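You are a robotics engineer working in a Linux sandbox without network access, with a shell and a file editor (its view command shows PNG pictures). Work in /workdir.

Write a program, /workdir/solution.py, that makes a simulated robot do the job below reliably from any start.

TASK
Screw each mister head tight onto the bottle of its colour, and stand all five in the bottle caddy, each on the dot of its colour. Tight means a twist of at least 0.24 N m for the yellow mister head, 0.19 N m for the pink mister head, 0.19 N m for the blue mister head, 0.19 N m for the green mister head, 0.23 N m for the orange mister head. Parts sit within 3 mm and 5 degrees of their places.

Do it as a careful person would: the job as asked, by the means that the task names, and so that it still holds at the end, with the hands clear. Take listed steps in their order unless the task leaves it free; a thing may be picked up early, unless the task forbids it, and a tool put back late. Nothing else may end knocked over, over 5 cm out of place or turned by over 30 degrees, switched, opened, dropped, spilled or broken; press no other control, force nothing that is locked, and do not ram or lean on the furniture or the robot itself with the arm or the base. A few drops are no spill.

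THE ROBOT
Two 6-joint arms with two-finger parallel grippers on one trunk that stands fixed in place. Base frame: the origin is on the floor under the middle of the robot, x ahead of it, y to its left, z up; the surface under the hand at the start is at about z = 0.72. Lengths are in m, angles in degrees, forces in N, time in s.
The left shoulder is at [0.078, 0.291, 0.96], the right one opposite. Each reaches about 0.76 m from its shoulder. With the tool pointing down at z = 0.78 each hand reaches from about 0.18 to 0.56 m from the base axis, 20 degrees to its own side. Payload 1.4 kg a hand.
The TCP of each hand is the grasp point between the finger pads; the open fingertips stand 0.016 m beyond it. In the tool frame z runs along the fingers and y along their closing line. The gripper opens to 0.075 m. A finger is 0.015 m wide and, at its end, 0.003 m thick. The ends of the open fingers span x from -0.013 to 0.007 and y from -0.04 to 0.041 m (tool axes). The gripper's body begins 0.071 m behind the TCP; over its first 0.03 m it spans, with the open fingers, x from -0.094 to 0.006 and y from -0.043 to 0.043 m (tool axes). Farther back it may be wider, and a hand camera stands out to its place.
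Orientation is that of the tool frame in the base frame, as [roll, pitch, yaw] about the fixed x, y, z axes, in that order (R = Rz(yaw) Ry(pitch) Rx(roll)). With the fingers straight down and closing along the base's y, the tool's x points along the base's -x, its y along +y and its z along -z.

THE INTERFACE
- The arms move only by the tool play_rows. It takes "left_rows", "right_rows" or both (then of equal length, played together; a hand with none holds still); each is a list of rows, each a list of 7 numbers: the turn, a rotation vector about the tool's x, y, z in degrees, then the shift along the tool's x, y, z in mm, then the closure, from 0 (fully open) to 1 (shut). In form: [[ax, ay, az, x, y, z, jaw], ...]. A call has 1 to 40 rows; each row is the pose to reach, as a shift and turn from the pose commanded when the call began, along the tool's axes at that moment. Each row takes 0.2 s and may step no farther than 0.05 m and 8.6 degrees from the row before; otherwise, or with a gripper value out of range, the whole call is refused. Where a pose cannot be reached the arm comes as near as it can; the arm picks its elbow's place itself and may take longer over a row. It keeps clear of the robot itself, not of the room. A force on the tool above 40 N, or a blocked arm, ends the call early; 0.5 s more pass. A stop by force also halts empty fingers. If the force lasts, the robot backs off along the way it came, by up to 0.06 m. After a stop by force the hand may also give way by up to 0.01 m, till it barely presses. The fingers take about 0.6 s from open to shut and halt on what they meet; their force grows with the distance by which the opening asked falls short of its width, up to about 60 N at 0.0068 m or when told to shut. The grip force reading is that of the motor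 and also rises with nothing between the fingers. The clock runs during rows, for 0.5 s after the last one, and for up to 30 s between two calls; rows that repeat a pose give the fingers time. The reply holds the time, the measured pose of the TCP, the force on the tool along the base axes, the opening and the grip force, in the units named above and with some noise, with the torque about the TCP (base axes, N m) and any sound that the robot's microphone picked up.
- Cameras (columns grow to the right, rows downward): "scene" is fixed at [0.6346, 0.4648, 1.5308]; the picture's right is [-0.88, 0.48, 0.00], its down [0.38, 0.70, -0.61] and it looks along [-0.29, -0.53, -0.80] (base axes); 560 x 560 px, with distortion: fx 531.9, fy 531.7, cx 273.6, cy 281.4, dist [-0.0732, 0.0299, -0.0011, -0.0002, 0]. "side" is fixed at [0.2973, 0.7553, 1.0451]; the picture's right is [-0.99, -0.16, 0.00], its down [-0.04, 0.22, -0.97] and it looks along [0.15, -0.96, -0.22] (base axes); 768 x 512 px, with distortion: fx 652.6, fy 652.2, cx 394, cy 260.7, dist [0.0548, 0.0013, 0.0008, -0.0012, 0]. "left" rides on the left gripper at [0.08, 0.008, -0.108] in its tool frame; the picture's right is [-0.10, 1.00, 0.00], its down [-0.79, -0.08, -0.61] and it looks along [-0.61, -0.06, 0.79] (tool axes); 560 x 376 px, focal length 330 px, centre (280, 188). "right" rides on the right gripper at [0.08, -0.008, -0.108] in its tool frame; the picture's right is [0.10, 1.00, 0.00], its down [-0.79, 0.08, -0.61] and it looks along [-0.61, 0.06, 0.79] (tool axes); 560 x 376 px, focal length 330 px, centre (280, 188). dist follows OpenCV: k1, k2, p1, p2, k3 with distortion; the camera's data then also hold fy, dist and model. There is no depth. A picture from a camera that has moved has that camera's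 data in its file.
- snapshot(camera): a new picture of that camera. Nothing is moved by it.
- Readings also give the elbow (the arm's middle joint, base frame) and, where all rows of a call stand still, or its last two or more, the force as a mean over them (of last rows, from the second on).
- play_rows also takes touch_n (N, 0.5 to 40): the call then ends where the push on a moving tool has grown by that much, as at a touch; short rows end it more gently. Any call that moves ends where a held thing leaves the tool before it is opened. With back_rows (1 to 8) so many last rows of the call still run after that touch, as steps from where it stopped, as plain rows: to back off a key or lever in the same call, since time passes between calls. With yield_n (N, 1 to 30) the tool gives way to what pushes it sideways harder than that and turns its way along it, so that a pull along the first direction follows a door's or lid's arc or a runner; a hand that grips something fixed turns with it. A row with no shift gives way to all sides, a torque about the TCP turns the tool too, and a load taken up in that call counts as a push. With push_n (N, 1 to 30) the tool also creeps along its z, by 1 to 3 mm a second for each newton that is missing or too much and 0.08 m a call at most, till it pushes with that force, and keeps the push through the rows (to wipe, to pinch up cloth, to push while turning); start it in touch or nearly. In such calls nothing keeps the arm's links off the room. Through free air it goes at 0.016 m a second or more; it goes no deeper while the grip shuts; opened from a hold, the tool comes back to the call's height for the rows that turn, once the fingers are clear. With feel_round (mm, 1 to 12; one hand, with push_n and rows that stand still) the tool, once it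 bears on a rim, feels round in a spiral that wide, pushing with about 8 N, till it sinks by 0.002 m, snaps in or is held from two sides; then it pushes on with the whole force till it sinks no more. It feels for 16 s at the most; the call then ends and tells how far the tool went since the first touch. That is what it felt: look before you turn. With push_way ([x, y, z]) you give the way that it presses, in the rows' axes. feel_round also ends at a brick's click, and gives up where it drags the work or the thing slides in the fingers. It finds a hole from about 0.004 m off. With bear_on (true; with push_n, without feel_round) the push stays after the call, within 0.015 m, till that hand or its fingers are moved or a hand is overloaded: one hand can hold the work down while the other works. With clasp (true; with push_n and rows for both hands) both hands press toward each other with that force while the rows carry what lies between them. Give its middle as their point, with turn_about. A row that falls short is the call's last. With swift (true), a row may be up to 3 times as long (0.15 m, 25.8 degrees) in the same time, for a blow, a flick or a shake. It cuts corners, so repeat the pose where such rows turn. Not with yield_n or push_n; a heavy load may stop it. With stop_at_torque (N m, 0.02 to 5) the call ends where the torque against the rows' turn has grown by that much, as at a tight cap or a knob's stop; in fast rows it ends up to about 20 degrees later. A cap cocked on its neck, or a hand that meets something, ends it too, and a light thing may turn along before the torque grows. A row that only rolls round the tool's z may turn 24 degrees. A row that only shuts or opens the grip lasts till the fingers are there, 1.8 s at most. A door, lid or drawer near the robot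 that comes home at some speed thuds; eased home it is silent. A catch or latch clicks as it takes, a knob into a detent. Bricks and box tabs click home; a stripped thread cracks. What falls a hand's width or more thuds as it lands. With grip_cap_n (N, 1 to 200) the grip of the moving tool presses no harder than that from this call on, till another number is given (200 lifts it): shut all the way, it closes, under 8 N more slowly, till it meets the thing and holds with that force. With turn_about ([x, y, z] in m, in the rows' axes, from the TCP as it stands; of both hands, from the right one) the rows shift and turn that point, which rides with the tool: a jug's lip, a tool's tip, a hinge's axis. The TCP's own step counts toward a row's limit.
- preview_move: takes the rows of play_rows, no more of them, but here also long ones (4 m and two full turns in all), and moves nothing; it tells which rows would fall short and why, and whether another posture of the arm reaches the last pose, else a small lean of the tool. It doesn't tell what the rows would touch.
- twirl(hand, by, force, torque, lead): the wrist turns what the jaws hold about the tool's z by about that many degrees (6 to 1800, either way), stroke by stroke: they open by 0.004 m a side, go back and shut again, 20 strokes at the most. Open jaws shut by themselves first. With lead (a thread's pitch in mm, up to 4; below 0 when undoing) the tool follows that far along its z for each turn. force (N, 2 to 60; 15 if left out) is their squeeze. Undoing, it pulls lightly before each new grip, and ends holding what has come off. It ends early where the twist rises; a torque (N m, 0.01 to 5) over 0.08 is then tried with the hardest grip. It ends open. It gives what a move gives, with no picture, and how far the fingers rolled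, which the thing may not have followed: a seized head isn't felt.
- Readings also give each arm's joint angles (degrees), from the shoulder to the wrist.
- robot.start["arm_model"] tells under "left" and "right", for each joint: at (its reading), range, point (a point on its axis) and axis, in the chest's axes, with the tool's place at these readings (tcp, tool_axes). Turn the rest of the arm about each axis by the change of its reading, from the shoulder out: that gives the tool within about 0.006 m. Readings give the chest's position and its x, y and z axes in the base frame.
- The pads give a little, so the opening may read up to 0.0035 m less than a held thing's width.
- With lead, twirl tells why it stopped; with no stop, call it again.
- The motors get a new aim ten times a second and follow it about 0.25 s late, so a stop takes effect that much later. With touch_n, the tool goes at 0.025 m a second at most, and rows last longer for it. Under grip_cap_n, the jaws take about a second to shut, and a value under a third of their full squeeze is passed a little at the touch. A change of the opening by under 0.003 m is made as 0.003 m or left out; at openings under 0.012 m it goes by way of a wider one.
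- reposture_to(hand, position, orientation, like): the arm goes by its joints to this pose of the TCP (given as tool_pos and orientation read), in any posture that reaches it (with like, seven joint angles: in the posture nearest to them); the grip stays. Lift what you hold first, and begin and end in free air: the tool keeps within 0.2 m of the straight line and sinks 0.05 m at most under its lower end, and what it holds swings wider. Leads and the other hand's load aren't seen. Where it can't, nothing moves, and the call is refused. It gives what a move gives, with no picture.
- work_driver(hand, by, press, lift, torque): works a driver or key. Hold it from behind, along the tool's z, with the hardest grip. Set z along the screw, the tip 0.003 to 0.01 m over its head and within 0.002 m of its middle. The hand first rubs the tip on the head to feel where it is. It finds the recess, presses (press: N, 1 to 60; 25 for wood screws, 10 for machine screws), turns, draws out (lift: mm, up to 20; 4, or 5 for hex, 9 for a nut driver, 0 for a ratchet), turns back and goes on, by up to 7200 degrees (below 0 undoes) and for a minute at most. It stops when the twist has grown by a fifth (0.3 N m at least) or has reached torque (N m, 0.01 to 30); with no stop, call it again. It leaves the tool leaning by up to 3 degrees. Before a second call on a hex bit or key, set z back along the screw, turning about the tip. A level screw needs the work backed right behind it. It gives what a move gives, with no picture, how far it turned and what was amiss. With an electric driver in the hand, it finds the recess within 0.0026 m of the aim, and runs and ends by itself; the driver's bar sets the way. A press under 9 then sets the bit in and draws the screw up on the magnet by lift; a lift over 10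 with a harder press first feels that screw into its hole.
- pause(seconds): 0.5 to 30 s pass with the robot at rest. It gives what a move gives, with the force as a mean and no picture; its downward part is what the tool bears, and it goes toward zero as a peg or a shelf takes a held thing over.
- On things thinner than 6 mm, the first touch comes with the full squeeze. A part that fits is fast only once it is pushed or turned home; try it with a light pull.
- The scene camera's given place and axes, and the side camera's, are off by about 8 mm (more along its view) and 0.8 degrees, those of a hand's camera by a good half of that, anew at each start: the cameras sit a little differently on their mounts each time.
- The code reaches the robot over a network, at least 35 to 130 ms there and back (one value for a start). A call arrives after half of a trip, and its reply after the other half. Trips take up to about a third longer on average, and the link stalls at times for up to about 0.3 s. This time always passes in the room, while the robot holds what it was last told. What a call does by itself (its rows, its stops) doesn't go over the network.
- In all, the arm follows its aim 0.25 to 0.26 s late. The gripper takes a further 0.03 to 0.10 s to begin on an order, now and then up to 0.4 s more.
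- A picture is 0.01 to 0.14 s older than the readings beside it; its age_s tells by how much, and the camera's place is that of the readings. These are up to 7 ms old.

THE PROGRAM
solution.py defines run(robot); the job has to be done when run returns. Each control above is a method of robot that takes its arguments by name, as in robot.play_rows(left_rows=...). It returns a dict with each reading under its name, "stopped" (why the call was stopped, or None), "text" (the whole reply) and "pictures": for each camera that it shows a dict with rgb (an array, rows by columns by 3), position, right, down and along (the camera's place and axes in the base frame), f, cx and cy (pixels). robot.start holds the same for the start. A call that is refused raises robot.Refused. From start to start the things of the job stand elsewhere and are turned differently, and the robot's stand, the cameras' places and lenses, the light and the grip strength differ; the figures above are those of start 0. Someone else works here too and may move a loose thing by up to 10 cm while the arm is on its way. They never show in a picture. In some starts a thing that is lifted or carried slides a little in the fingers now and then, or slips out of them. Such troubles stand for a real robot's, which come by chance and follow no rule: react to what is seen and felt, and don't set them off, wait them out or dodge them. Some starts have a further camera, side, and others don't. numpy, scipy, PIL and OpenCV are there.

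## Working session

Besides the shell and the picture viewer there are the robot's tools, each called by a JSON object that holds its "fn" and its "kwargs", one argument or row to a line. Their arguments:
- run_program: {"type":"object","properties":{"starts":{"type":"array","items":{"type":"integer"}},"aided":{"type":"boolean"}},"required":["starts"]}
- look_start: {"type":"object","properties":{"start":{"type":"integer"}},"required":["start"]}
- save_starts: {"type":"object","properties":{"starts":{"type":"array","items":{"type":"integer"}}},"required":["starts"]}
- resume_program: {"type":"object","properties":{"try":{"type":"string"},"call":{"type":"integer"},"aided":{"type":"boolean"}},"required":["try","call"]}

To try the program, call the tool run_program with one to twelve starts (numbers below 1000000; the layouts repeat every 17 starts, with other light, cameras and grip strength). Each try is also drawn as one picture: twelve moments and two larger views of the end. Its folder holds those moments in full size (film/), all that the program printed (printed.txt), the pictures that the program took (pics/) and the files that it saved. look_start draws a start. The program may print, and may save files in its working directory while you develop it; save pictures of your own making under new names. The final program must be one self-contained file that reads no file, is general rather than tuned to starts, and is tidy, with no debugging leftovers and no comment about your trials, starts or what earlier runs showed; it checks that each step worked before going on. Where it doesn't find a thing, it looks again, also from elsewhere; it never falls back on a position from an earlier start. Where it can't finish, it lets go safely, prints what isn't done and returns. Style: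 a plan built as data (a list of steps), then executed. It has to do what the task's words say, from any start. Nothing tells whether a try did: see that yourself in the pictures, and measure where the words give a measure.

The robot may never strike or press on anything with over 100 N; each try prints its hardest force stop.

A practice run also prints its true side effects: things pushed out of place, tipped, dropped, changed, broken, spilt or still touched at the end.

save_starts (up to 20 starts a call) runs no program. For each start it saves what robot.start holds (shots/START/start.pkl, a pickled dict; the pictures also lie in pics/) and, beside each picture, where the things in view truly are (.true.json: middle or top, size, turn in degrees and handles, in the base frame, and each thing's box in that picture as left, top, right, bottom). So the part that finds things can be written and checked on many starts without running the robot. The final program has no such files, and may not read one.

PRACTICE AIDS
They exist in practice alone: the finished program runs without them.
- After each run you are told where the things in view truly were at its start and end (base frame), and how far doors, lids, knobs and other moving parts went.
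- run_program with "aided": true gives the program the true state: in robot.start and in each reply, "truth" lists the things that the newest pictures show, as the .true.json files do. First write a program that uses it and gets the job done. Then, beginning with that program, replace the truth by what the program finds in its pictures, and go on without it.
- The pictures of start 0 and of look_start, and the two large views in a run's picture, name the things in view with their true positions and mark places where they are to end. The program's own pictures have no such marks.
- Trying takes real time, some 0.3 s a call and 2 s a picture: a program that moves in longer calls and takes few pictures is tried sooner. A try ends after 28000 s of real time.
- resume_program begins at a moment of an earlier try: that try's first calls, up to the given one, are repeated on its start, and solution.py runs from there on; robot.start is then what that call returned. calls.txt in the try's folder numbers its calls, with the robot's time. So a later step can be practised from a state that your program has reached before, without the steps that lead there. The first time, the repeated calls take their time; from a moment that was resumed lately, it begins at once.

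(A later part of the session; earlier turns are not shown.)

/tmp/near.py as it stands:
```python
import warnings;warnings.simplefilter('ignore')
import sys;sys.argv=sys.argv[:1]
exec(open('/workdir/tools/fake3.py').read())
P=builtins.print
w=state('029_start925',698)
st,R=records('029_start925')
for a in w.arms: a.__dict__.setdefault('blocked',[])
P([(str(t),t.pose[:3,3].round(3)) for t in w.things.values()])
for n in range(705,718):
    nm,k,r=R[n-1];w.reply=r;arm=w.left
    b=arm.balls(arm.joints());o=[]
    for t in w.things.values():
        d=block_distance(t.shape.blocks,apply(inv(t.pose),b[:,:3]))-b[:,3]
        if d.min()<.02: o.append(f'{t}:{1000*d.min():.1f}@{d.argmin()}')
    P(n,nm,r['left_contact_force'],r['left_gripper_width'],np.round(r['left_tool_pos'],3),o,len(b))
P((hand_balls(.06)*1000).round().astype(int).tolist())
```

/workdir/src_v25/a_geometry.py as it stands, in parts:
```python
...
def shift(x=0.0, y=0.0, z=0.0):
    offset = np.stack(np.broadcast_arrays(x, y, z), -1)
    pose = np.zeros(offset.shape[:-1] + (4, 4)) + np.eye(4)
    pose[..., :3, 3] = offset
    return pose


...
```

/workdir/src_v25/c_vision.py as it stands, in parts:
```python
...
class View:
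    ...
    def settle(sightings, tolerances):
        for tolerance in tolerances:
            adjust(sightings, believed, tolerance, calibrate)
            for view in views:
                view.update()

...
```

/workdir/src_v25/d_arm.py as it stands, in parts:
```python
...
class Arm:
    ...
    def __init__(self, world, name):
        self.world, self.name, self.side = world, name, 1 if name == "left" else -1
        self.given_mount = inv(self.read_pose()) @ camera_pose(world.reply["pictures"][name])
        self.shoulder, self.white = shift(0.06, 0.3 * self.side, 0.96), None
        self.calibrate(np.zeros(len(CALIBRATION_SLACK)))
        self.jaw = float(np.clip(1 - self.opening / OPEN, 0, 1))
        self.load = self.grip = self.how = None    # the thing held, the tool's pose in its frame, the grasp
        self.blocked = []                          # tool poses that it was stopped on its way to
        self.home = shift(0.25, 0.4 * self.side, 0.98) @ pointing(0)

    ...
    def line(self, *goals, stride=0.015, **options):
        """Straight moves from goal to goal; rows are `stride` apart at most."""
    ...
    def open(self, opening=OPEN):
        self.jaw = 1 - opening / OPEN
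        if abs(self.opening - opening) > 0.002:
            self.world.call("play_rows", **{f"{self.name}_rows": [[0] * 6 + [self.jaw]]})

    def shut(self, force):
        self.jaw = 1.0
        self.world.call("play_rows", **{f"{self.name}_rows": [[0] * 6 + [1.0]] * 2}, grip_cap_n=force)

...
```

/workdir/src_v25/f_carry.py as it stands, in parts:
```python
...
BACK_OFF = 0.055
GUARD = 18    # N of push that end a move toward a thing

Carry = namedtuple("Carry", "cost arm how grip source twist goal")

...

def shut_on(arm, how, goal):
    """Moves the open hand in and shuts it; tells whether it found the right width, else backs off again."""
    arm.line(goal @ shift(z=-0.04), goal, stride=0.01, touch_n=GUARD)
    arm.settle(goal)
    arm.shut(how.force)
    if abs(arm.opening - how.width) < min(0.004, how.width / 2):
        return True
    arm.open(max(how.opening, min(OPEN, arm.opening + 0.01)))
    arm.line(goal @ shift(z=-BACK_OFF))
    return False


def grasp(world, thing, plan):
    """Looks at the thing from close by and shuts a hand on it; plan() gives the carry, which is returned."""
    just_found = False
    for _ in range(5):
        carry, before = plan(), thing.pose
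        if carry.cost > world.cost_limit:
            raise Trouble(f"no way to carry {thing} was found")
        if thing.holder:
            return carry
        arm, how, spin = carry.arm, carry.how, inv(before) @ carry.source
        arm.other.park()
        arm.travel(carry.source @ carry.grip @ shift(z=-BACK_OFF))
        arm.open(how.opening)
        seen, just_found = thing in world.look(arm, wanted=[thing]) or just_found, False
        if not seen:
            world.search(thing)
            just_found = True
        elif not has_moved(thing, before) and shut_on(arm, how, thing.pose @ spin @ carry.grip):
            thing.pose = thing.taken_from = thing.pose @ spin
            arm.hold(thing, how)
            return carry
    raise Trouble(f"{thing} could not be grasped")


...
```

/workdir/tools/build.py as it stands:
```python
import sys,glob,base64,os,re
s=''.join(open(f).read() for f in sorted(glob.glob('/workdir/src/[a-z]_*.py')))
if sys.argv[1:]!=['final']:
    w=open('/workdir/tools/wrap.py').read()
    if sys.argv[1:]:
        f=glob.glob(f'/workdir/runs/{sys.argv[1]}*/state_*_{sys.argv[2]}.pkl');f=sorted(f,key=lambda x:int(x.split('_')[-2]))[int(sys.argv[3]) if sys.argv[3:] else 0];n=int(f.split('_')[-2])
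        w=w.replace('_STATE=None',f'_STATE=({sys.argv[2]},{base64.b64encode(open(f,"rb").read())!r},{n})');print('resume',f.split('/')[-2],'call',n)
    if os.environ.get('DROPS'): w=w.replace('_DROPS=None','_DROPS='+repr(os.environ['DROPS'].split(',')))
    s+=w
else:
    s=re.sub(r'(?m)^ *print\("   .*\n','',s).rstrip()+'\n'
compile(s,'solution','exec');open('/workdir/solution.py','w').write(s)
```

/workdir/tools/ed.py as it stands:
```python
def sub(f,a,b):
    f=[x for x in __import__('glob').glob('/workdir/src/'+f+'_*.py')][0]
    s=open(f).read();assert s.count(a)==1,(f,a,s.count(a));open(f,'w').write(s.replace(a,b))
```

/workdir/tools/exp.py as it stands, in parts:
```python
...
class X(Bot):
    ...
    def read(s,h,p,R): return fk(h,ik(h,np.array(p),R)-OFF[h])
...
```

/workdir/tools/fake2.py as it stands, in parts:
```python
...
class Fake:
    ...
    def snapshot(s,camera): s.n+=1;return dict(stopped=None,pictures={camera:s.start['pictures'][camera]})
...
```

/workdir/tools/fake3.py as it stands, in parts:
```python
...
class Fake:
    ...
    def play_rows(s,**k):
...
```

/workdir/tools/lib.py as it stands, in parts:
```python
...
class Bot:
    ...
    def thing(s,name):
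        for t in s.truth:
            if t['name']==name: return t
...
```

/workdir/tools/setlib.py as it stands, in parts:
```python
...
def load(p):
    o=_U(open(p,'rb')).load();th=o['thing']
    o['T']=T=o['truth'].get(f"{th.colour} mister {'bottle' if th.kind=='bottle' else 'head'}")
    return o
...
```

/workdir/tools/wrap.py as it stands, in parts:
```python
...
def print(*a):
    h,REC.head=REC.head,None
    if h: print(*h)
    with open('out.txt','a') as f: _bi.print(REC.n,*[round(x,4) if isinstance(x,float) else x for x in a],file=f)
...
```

```bash
cd /workdir; sed -i "s/    nm,k,r=R\[n-1\];w.reply=r;arm=w.left/    nm,k,r=R[n-1];arm=w.left\n    if nm=='snapshot': continue\n    w.reply=r/" /tmp/near.py; timeout 200 python /tmp/near.py 2>&1 | tail -20 | cut -c1-900; grep -n "def head_shape" -A32 src/b_shapes.py | grep -n -i block; grep -n "def mister_shape" -A12 src/b_shapes.py;  grep -n "def caddy_shape" -A22 src/b_shapes.py
```

```text
[('the caddy', array([0.398, 0.049, 0.72 ])), ('the yellow bottle', array([ 0.256, -0.001,  0.72 ])), ('the green head', array([ 0.366, -0.211,  0.802])), ('the stand', array([ 0.401, -0.162,  0.72 ])), ('the pink mister', array([0.432, 0.051, 0.724])), ('the blue mister', array([ 0.434, -0.017,  0.724])), ('the green bottle', array([0.477, 0.19 , 0.745])), ('the orange mister', array([ 0.366, -0.019,  0.724]))]
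705 play_rows [0.4, -0.3, 0.3] 0.075 [0.358 0.184 0.783] [] 53
706 play_rows [-0.1, 0.5, 0.1] 0.06 [0.358 0.184 0.783] [] 53
708 play_rows [-1.7, 0.8, 3.4] 0.0598 [0.4   0.177 0.755] ['the caddy:-2.3@0', 'the green bottle:4.6@0'] 53
709 play_rows [-4.4, 2.3, 7.8] 0.0598 [0.403 0.175 0.754] ['the caddy:-2.7@0', 'the green bottle:3.8@2'] 53
710 play_rows [-3.9, 3.2, 7.4] 0.0598 [0.403 0.175 0.754] ['the caddy:-2.8@0', 'the green bottle:3.7@2'] 53
711 play_rows [1.1, 0.5, 5.2] 0.0598 [0.403 0.175 0.754] ['the caddy:-2.8@0', 'the green bottle:4.0@2'] 53
712 play_rows [0.6, 0.8, 1.2] 0.0598 [0.403 0.175 0.754] ['the caddy:-2.8@0', 'the green bottle:4.0@2'] 53
713 play_rows [0.0, 0.8, 1.7] 0.0598 [0.403 0.175 0.754] ['the caddy:-2.9@0', 'the green bottle:4.2@2'] 53
714 play_rows [-2.5, 2.3, 8.6] 0.0024 [0.403 0.171 0.757] ['the caddy:4.1@0', 'the green bottle:-23.6@2'] 53
715 play_rows [-7.5, 1.9, 13.1] 0.0598 [0.399 0.17  0.754] ['the caddy:-2.7@0', 'the green bottle:2.8@2'] 53
716 play_rows [-0.4, 0.3, -0.6] 0.0601 [0.353 0.19  0.776] [] 53
717 play_rows [0.0, -0.6, -1.5] 0.0601 [0.356 0.189 0.782] [] 53
[[-3, -32, 7, 10], [-6, -33, -8, 12], [-3, 32, 7, 10], [-6, 33, -8, 12], [-44, 0, -166, 33], [-44, 0, -138, 33], [-44, 0, -110, 33], [-10, 0, -128, 9], [11, 0, -128, 9], [32, 0, -128, 9], [54, 0, -128, 9], [75, 0, -128, 9], [95, 0, -128, 21], [-78, -32, -82, 21], [-78, 0, -82, 21], [-78, 32, -82, 21], [-44, -32, -82, 21], [-44, 0, -82, 21], [-44, 32, -82, 21], [-10, -32, -82, 21], [-10, 0, -82, 21], [-10, 32, -82, 21], [-4, -36, -26, 13], [-24, -36, -26, 13], [-4, -40, -45, 14], [-24, -40, -45, 14], [-44, -40, -45, 14], [-4, -41, -61, 14], [-24, -41, -61, 14], [-44, -41, -61, 14], [-64, -41, -61, 14], [-84, -41, -61, 14], [-4, 36, -26, 13], [-24, 36, -26, 13], [-4, 40, -45,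 14], [-24, 40, -45, 14], [-44, 40, -45, 14], [-4, 41, -61, 14], [-24, 41, -61, 14], [-44, 41, -61, 14], [-64, 41, -61, 14], [-84, 41, -61, 14]]
15:82-    blocks = np.array([[0, 0, 16, 15.5, 15.5, 16, 15.5], [12, 0, 40, 33.5, 9.5, 11.5, 4], [27, 0, 15, 11, 5, 17, 2]])
18:85-    blocks[:, :3] += up
20:87-    return make_shape([Part(points + up, hue) for points, hue in pieces], blocks, balls)
26:93-    return Shape(bottle.parts[:-1] + head.parts[:-1], np.vstack([bottle.blocks, head.blocks]),
90:def mister_shape(colour, collar):
91-    """A bottle with its head on, which hides the neck of the one and the tube of the other."""
92-    bottle, head = bottle_shape(colour), head_shape(colour, collar)
93-    return Shape(bottle.parts[:-1] + head.parts[:-1], np.vstack([bottle.blocks, head.blocks]),
94-                 np.vstack([bottle.balls, head.balls]))
95-
96-
97-def caddy_shape(cells):
98-    """Origin under the middle, x along the long side; cells gives each colour's place."""
99-    arc = np.radians(np.arange(0, 91, 15))
100-    corner = np.c_[90.3 + 14 * np.cos(arc), 56.2 + 14 * np.sin(arc), np.ones(len(arc))]
101-    shell = [corner * [i, j, z] for i in (1, -1) for j in (1, -1) for z in (1, 39.3)]
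102-    parts = [Part(lathe([(22.2, 3.8), (22.2, 3.9)]) + [1000 * x, 1000 * y, 0], colour)
97:def caddy_shape(cells):
98-    """Origin under the middle, x along the long side; cells gives each colour's place."""
99-    arc = np.radians(np.arange(0, 91, 15))
100-    corner = np.c_[90.3 + 14 * np.cos(arc), 56.2 + 14 * np.sin(arc), np.ones(len(arc))]
101-    shell = [corner * [i, j, z] for i in (1, -1) for j in (1, -1) for z in (1, 39.3)]
102-    parts = [Part(lathe([(22.2, 3.8), (22.2, 3.9)]) + [1000 * x, 1000 * y, 0], colour)
103-             for colour, (x, y) in cells.items()]
104-    parts += [Part(box((x - 1.2, x + 1.2), (-67, 67), (0, 38))) for x in (-101, -34, 34, 101)]
105-    parts += [Part(box((-101, 101), (y - 1.2, y + 1.2), (0, 38))) for y in (-67, 0, 67)]
106-    parts.append(Part(np.vstack(shell), "grey", hollow=True))
107-    return make_shape(parts, [0, 0, 20, 104, 70, 20, 14], [])
108-
109-
110-def stand_shape(posts):
111-    """The drip stand, from the places of its posts (in m)."""
112-    places = 1000 * np.c_[posts, np.zeros((len(posts), 5))]
113-    blocks = places[:, None] + [[0, 0, 48, 10, 10, 48, 10], [0, 0, 5, 44, 44, 5, 44]]
114-    return make_shape([Part(lathe([(8.5, 8), (8.5, 94)], 12) + place[:3]) for place in places], blocks, [])
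115-
116-
117-def finger_part():
118-    """The finger on the tool's +y side, with its pad at y = 0."""
119-    return Part(np.vstack([box((-14, 8), (-1, 4), (17,)), box((-94, 12), (-1, 26), (-62,))]))
```

```bash
cd /workdir; sed -n 135,245p src/d_arm.py; python - <<'E'
import pickle
f=open('/workdir/runs/029_start925/rec.pkl','rb');st=pickle.load(f)
n=0
while True:
    try: nm,k,r=pickle.load(f)
    except EOFError: break
    n+=1
    if 707<=n<=718:
        t={x['name']:x for x in r.get('truth') or []}
        print(n,nm,{a:b for a,b in k.items() if 'rows' not in a},[l for l in r['text'].split('\n') if 'sound' in l or 'heard' in l],[(a,t[a]['centre'],t[a].get('tilt')) for a in t if a in('green mister bottle','bottle caddy','pink mister bottle')])
    if n>718: break
E
```

```text
            error = step_between(self.pose() @ foot, goal @ foot)
            if norm(error[:2]) < tolerance and abs(error[2]) < 0.0015 and norm(error[3:]) < 1.2:
                return
            self.line(goal, stride=0.004)

    def turn_about(self, axis, degrees, feed=0.0, **options):
        """Turns the tool about the z of the pose `axis` and moves it along that by `feed`."""
        shares = np.linspace(0, 1, math.ceil(abs(degrees) / ROW_TURN) + 1)[1:]
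        screw = turn(Z, degrees * shares) @ shift(z=feed * shares)
        return self.play(axis @ screw @ inv(axis) @ self.pose(), **options)

    def routes(self, goal):
        """Ways to the goal as lists of joint angles, the plainest first."""
        start, first, last = self.pose(), self.joints(), self.joints(goal)
        yield [first, last]
        for height in (0.86, 0.9, 0.94, 0.98, 1.01):
            leave, arrive = (self.joints(shift(z=max(0, height - pose[2, 3])) @ pose) for pose in (start, goal))
            yield from ([first, leave, last], [first, arrive, last], [first, leave, arrive, last])
        dice = np.random.default_rng(0)
        for spread in np.linspace(5, 45, 380):
            detour = spread * dice.normal([0, -0.5, -0.5, 0, 0, 0], 0.8, (2, 6))    # shoulder and elbow tend to lift
            yield [first, first + (last - first) * 0.2 + detour[0], last + (first - last) * 0.2 + detour[1], last]

    def way_to(self, goal, tries=400):
        """The first route that keeps clear of the things, the trunk and the other arm, or one that nearly does."""
        ends = np.array([self.joints(), self.joints(goal)])
        gaps, least_margin = self.clearance(ends), min(1, *self.margin(ends)) - 0.5
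        best, best_lack = None, -0.008
        for route in itertools.islice(self.routes(goal), tries if self.margin(ends[1]) > -6 else 0):
            path = np.vstack([np.linspace(a, b, 2 + int(abs(b - a).max() / 3)) for a, b in itertools.pairwise(route)])
            poses = self.pose(path)
            if self.margin(self.joints(poses)).min() < least_margin:
                continue
            walked = np.r_[0, np.cumsum(norm(np.diff(poses[:, :3, 3], axis=0), axis=1))]
            wanted = np.minimum(0.02, np.minimum(gaps[0] + 0.1 * walked, gaps[1] + 0.1 * (walked[-1] - walked)))
            lack = (self.clearance(path) - wanted).min()
            if lack > best_lack:
                best, best_lack = route, lack
            if lack > -0.001:
                break
        return best

    def travel(self, goal):
        """A move through free air."""
        route = self.way_to(goal)
        if route is None:
            raise Trouble(f"the {self.name} arm finds no free way")
        legs = [np.linspace(a, b, 1 + count_rows(self.pose(np.linspace(a, b, 12)), ROW_SHIFT))[1:]
                for a, b in itertools.pairwise(route) if abs(b - a).max() > 0.05]
        if legs:
            self.follow(self.pose(np.vstack(legs)), 1)

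    def park(self):
        if norm(step_between(self.pose(), self.home) / ([0.02] * 3 + [8] * 3)) > 1:
            self.travel(self.home)

    def open(self, opening=OPEN):
        self.jaw = 1 - opening / OPEN
        if abs(self.opening - opening) > 0.002:
            self.world.call("play_rows", **{f"{self.name}_rows": [[0] * 6 + [self.jaw]]})

    def shut(self, force):
        self.jaw = 1.0
        self.world.call("play_rows", **{f"{self.name}_rows": [[0] * 6 + [1.0]] * 2}, grip_cap_n=force)

    def hold(self, thing, how):
        self.load, self.grip, self.how = thing, inv(thing.pose) @ self.pose(), how
        thing.holder, thing.support, thing.slack = self, None, IN_HAND

    def release(self):
        thing, self.load, self.grip = self.load, None, None
        thing.holder, thing.fallen = None, tilt_of(thing.pose) > 45
        thing.slack = PERCHED if thing.kind == "head" or thing.fallen else ON_TABLE
        return thing

    def view(self):
        picture = self.world.robot.snapshot(camera=self.name)["pictures"][self.name]
        return View(self, picture, self.other)

    def watch(self, point, tried, ignore=(), passing=()):
        """Goes where the camera sees the point well, if it can, and tells whether it did.

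        The view is from another side than the directions in `tried` and is added to them.
        It leaves room for the other hand to come to the poses `passing`.
        """
        heading, slant, roll, distance = (a.ravel() for a in np.meshgrid(
            np.arange(-180, 180, 15), (20, 32, 44, 56, 68), (-50, -25, 0, 25, 50), (0.2, 0.25, 0.3, 0.36)))
        sights = shift(*point) @ pointing(heading, slant)
        tools = sights @ shift(z=-distance) @ turn(Z, roll) @ turn(Y, 22) @ shift(*-self.mount[:3, 3])
        joints = self.joints(tools)
        cost = straining(self.margin(joints)) + 3 * distance + abs(slant - 48) / 100
        cost += abs(joints - self.joints(self.home))[:, 0] / 200
        for direction in tried:
            cost += np.maximum(sights[:, :3, 2] @ direction, 0) ** 4
        best = np.argsort(cost)[:900]
        line = placed_balls(sights[best], SIGHT_LINE)
        free = np.minimum(ball_distance(line, self.other.balls(self.other.joints(), loaded=False)),
                          self.world.room_for(line, ignore))
        gap = self.clearance(joints[best])
        for pose in passing:
            gap = np.minimum(gap, self.apart(self.balls(joints[best]), self.other.joints(pose)))
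        cost[best] += crowding((gap - 0.015) / 3) - 25 * np.minimum(free, 0) + TOO_COSTLY * (gap < 0.01)
        for k in best[np.argsort(cost[best])][:30]:
            if cost[k] < TOO_COSTLY and self.way_to(tools[k], 16):
                self.travel(tools[k])
                print("   watch", self.name, cost[k].round(2), heading[k], slant[k], roll[k], distance[k])
                tried.append(sights[k, :3, 2])
                return True
        return False


707 snapshot {'camera': 'left'} [] [('bottle caddy', [0.403, 0.051, 0.74], 0), ('pink mister bottle', [0.436, 0.053, 0.77], 0), ('green mister bottle', [0.437, 0.185, 0.748], 88)]
708 play_rows {'touch_n': 18} [] [('bottle caddy', [0.403, 0.051, 0.74], 0), ('pink mister bottle', [0.436, 0.053, 0.77], 0), ('green mister bottle', [0.437, 0.185, 0.748], 88)]
709 play_rows {} [] [('bottle caddy', [0.403, 0.051, 0.74], 0), ('pink mister bottle', [0.436, 0.053, 0.77], 0), ('green mister bottle', [0.437, 0.185, 0.748], 88)]
710 play_rows {} [] [('bottle caddy', [0.403, 0.051, 0.74], 0), ('pink mister bottle', [0.436, 0.053, 0.77], 0), ('green mister bottle', [0.437, 0.185, 0.748], 88)]
711 play_rows {} [] [('bottle caddy', [0.403, 0.051, 0.74], 0), ('pink mister bottle', [0.436, 0.053, 0.77], 0), ('green mister bottle', [0.437, 0.185, 0.748], 88)]
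712 play_rows {} [] [('bottle caddy', [0.403, 0.051, 0.74], 0), ('pink mister bottle', [0.436, 0.053, 0.77], 0), ('green mister bottle', [0.437, 0.185, 0.748], 88)]
713 play_rows {} [] [('bottle caddy', [0.403, 0.051, 0.74], 0), ('pink mister bottle', [0.436, 0.053, 0.77], 0), ('green mister bottle', [0.437, 0.185, 0.748], 88)]
714 play_rows {'grip_cap_n': 40} [] [('bottle caddy', [0.418, 0.078, 0.797], 36), ('pink mister bottle', [0.451, 0.146, 0.802], 115), ('green mister bottle', [0.432, 0.235, 0.748], 88)]
715 play_rows {} [] [('bottle caddy', [0.423, 0.056, 0.74], 0), ('pink mister bottle', [0.444, 0.165, 0.784], 131), ('green mister bottle', [0.382, 0.366, 0.748], 87)]
716 play_rows {} [] [('bottle caddy', [0.423, 0.056, 0.74], 0), ('pink mister bottle', [0.444, 0.165, 0.784], 131), ('green mister bottle', [0.382, 0.366, 0.748], 87)]
717 play_rows {} [] [('bottle caddy', [0.423, 0.056, 0.74], 0), ('pink mister bottle', [0.444, 0.165, 0.784], 131), ('green mister bottle', [0.382, 0.366, 0.748], 87)]
718 snapshot {'camera': 'left'} [] [('bottle caddy', [0.423, 0.056, 0.74], 0), ('pink mister bottle', [0.444, 0.165, 0.784], 131), ('green mister bottle', [0.382, 0.366, 0.748], 87)]
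```

```bash
cd /workdir; cat > solution.py <<'E'
def run(robot):
    def show(tag, r):
        t = {x['name']: x for x in r.get('truth') or []}
        print(tag, r['left_gripper_width'], r['left_grip_force'], r['left_contact_force'], [(a, t[a]['centre'], t[a].get('tilt')) for a in t if a in ('green mister bottle', 'bottle caddy', 'pink mister bottle')])
    show('start', robot.start)
    show('gentle', robot.play_rows(left_rows=[[0] * 6 + [1.0]], grip_cap_n=5))
    show('gentle', robot.play_rows(left_rows=[[0] * 6 + [1.0]], grip_cap_n=5))
    robot.snapshot(camera='left')
    show('firm', robot.play_rows(left_rows=[[0] * 6 + [1.0]] * 2, grip_cap_n=40))
    robot.snapshot(camera='left')
E
```

```text
(no output)
```

{"fn": "resume_program", "kwargs": {
  "try": "029_start925",
  "call": 713,
  "aided": true
}}

```text
start 925: the program ran to its end; ended at 1422 s after 5 calls; force stops 0; side effects: mi yellow head on the floor; mi basket is still touched; mi orange head is still touched; picture: runs/030_start925/film.png
truly, at the start (base frame, m): bottle caddy middle [0.403, 0.051, 0.74], turned -88.0 degrees; yellow mister bottle middle [0.342, 0.258, 0.766], turned -99.0 degrees; pink mister bottle middle [0.596, 0.111, 0.766], turned -114.0 degrees; blue mister bottle middle [0.264, 0.208, 0.766], turned -104.0 degrees; green mister bottle middle [0.502, 0.209, 0.766], turned -78.0 degrees; orange mister bottle middle [0.414, 0.208, 0.766], turned -81.0 degrees; yellow mister head middle [0.455, -0.181, 0.794], turned -81.0 degrees; pink mister head middle [0.323, -0.154, 0.794], turned 99.0 degrees; blue mister head middle [0.489, -0.129, 0.794], turned 99.0 degrees; green mister head middle [0.372, -0.194, 0.794], turned -81.0 degrees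; orange mister head middle [0.406, -0.141, 0.794], turned 99.0 degrees; drip stand middle [0.41, -0.164, 0.768], turned -81.0 degrees; battery pack middle [0.418, 0.407, 0.736], turned -90.0 degrees; battery cover middle [0.414, 0.498, 0.727], turned -90.0 degrees; blue arcade button middle [0.483, 0.445, 0.734], turned -90.0 degrees; red arcade button middle [0.483, 0.509, 0.734], turned -90.0 degrees
truly, at the end (base frame, m): bottle caddy middle [0.416, 0.078, 0.798], turned -79.0 degrees; yellow mister bottle middle [0.262, 0.003, 0.766], turned -53.0 degrees; pink mister bottle middle [0.439, 0.177, 0.789], turned 8.0 degrees; blue mister bottle middle [0.454, 0.141, 0.85], turned 11.0 degrees; green mister bottle middle [0.465, 0.212, 0.749], turned -70.0 degrees; orange mister bottle middle [0.383, 0.097, 0.867], turned -113.0 degrees; yellow mister head middle [0.833, -0.044, 0.018], turned -120.0 degrees; pink mister head middle [0.446, 0.204, 0.788], turned -159.0 degrees; blue mister head middle [0.462, 0.168, 0.849], turned -167.0 degrees; green mister head middle [0.372, -0.194, 0.794], turned -82.0 degrees; orange mister head middle [0.385, 0.103, 0.894], turned 138.0 degrees; battery pack middle [0.418, 0.407, 0.736], turned -90.0 degrees; white arcade button middle [0.513, 0.385, 0.734], turned -90.0 degrees; white arcade button middle [0.578, 0.385, 0.734], turned -90.0 degrees; blue arcade button middle [0.483, 0.445, 0.734], turned -90.0 degrees; yellow arcade button middle [0.548, 0.445, 0.734], turned -90.0 degrees
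start 0.0598 0.0 [0.4, 0.2, 2.3] [('bottle caddy', [0.403, 0.051, 0.74], 0), ('pink mister bottle', [0.436, 0.053, 0.77], 0), ('green mister bottle', [0.437, 0.185, 0.748], 88)]
gentle 0.0139 3.8 [-0.5, -2.2, 5.7] [('bottle caddy', [0.404, 0.055, 0.74], 0), ('pink mister bottle', [0.437, 0.057, 0.77], 0), ('green mister bottle', [0.462, 0.193, 0.748], 88)]
gentle 0.0139 4.1 [-1.4, -2.3, 5.9] [('bottle caddy', [0.404, 0.055, 0.74], 0), ('pink mister bottle', [0.437, 0.057, 0.77], 0), ('green mister bottle', [0.462, 0.193, 0.748], 88)]
firm 0.0029 33.8 [-0.7, 1.0, 4.4] [('bottle caddy', [0.416, 0.078, 0.799], 37), ('pink mister bottle', [0.445, 0.125, 0.817], 71), ('green mister bottle', [0.463, 0.208, 0.748], 87)]
```

```bash
cd /workdir; grep -n "shut_on" src/*.py; python - <<'E'
exec(open('/workdir/tools/ed.py').read())
sub('f','''def shut_on(arm, how, goal):
    """Moves the open hand in and shuts it; tells whether it found the right width, else backs off again."""
    arm.line(goal @ shift(z=-0.04), goal, stride=0.01, touch_n=GUARD)
    arm.settle(goal)
    arm.shut(how.force)
    if abs(arm.opening - how.width) < min(0.004, how.width / 2):
        return True
''','''def shut_on(arm, how, goal, warily=False):
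    """Moves the open hand in and shuts it; tells whether it found the right width, else backs off again.

    Warily, it feels for that width with a light squeeze first, in case a finger has caught on something else.
    """
    arm.line(goal @ shift(z=-0.04), goal, stride=0.01, touch_n=GUARD)
    arm.settle(goal)
    if warily:
        arm.shut(LIGHT_SQUEEZE)
        print("   felt", arm.opening, how.width)
    if not warily or abs(arm.opening - how.width) < 0.008:
        arm.shut(how.force)
        if abs(arm.opening - how.width) < min(0.004, how.width / 2):
            return True
    if warily:
        arm.blocked.append(goal)
''')
sub('f','''shut_on(arm, how, thing.pose @ spin @ carry.grip):''','''shut_on(arm, how, thing.pose @ spin @ carry.grip, thing.fallen):''')
sub('f','''GUARD = 18    # N of push that end a move toward a thing
''','''GUARD = 18    # N of push that end a move toward a thing
LIGHT_SQUEEZE = 5
''')
sub('d','''# tool poses that it was stopped on its way to''','''# tool poses at which something got in its way''')
E
sed -n '/^def meeting/,$p' src/f_carry.py
```

```text
src/f_carry.py:96:def shut_on(arm, how, goal):
src/f_carry.py:125:        elif not has_moved(thing, before) and shut_on(arm, how, thing.pose @ spin @ carry.grip):
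src/f_carry.py:248:    if head not in world.look(giver, taker) or not shut_on(taker, SHROUD, head.pose @ grip):
def meeting(world, giver, taker):
    """A pose in the air for the head in one hand, and a grip from above on its shroud for the other."""
    poses = shift(*world.dice.uniform(*MEETING_SPACE, (4000, 3)).T) @ scatter(world.dice, 4000, 0, 400)
    poses, grips = (a.reshape(-1, 4, 4) for a in np.broadcast_arrays(poses[:, None], grips_for(SHROUD, [0])[0]))
    gives, takes = (tools[:, None] @ shift(z=[0, -BACK_OFF]) for tools in (poses @ giver.grip, poses @ grips))
    cost = giver.strain(gives, giver.how.opening, []).max(1) + taker.strain(takes, SHROUD.opening, []).max(1)
    best = np.argsort(cost)[:80]
    for k in best:
        gap = taker.apart(taker.balls(taker.joints(takes[k]), SHROUD.opening), giver.joints(gives[k, 0]), False)
        cost[k] += crowding((gap.min() - 0.01) / 2)
    for k in best[np.argsort(cost[best])][:20]:
        if cost[k] < TOO_COSTLY and giver.way_to(gives[k, 0], 60):
            return poses[k], grips[k]
    raise Trouble(f"no place to hand {giver.load} over was found")


def find_in_fingers(arm):
    """Finds how the head has swung and rolled on the tube by which it is held."""
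    head, pinch = arm.load, arm.pose() @ shift(z=arm.how.short)
    swung = pinch @ turn(Y, np.arange(-60, 61, 10)) @ inv(pinch) @ head.pose
    guesses = (swung[:, None] @ turn(Z, np.arange(0, 360, 20))).reshape(-1, 4, 4)
    share, pose = recognise([arm.view(), arm.other.view()], head, head.pose[:3, 3], [], guesses)
    print("   in fingers", share, step_between(head.pose, pose)[3:])
    if share > 0.8 * OUTLINED:
        head.pose = pose
        arm.hold(head, arm.how)


def hand_over(world, head):
    """The free hand takes the head by its shroud from the one that holds it by its tube."""
    giver, taker = head.holder, head.holder.other
    taker.park()
    taker.open(SHROUD.opening)
    pose, grip = meeting(world, giver, taker)
    giver.travel(pose @ giver.grip)
    taker.travel(pose @ grip @ shift(z=-BACK_OFF))
    view = taker.view()
    mask = view.open_for(head, world.things.values())
    head.pose = max(head.pose @ turn(Z, np.arange(0, 360, 12)),    # the round tube may have rolled in the fingers
                    key=lambda pose: match(view, head.shape, pose, head.colour, mask, 24, 2)[0] or 0)
    if head not in world.look(giver, taker) or not shut_on(taker, SHROUD, head.pose @ grip):
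        find_in_fingers(giver)
        raise Trouble(f"{head} could not be handed over")
    taker.hold(giver.release(), SHROUD)
    giver.open(giver.how.opening)
    giver.line(giver.pose() @ shift(z=-BACK_OFF), stride=0.012)


def line_up(world, arm, support, goal, stages):
    """Lowers the load toward goal(), a pose on the support, correcting it by both cameras.

    Each stage gives a height over the goal and how far off the load may be there.
    """
    thing, before = arm.load, support.pose
    tried = [(arm.pose() @ arm.mount)[:3, 2]]

    def tool(height):
        return shift(z=height) @ goal() @ arm.grip

    def watch():
        passing = [tool(height) for height in np.linspace(0, stages[0][0], 3)] + [tool(0) @ shift(z=-BACK_OFF)]
        arm.other.watch(goal()[:3, 3] + [0, 0, 0.04], tried, [support], passing)

    watch()
    for height, tolerance in stages:
        if abs(arm.pose() - tool(height))[2, 3] > 0.008:
            arm.line(tool(height + 0.004), stride=0.01)
        for _ in range(6):
            arm.settle(tool(height), 0.6 * tolerance)
            seen = world.look(arm, arm.other, wanted=[support])
            if has_moved(support, before):
                raise Trouble(f"{support} has been moved")
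            error = step_between(thing.pose, shift(z=height) @ goal())
            if not seen >= {thing, support}:
                watch()
            elif norm(error[:2]) < tolerance and abs(error[2]) < 0.002 and norm(error[3:5]) < 2:
                break
        else:
            raise Trouble(f"{thing} could not be lined up with {support}") if support in seen else world.lose(support)
```

```bash
cd /workdir; DROPS=bottle,head python tools/build.py && timeout 400 python tools/fake3.py 0 5 2>&1 | tail -8 | cut -c1-200; grep -n "_DROPS" solution.py | head -5
```

```text
     bL0/0:0.0 hR0/0:0.1 mR*0/0:0.0 mL0/0:0.0 
     bL0/0:0.0 hR10/0:0.1 mR*0/0:0.0 mR*0/0:0.1
5 calls 332 rows 2665 pics 110 cpu 12 
     bL0/0:0.0 hR30/-25:0.3 mR*0/0:0.0 mL0/0:0.0 
     bL0/0:0.0 hR0/0:0.1 mR*0/0:0.0 mR*0/0:0.6 
     bL0/0:0.0 hR30/-25:0.6 mR*0/0:0.0 mR*0/0:0.1 
     bL0/0:0.0 hR0/0:0.1 mR*0/0:0.0 mL0/0:0.0 
     bL0/0:0.0 hR20/-25:0.2 mR*0/0:0.0 mR*0/0:0.0 [hover m1 c9]
2035:_DROPS=['bottle', 'head']
2042:    if _DROPS:
2044:        want={(k,c) for k,c in zip(_DROPS,g.permutation(list(TIGHT)))}
```

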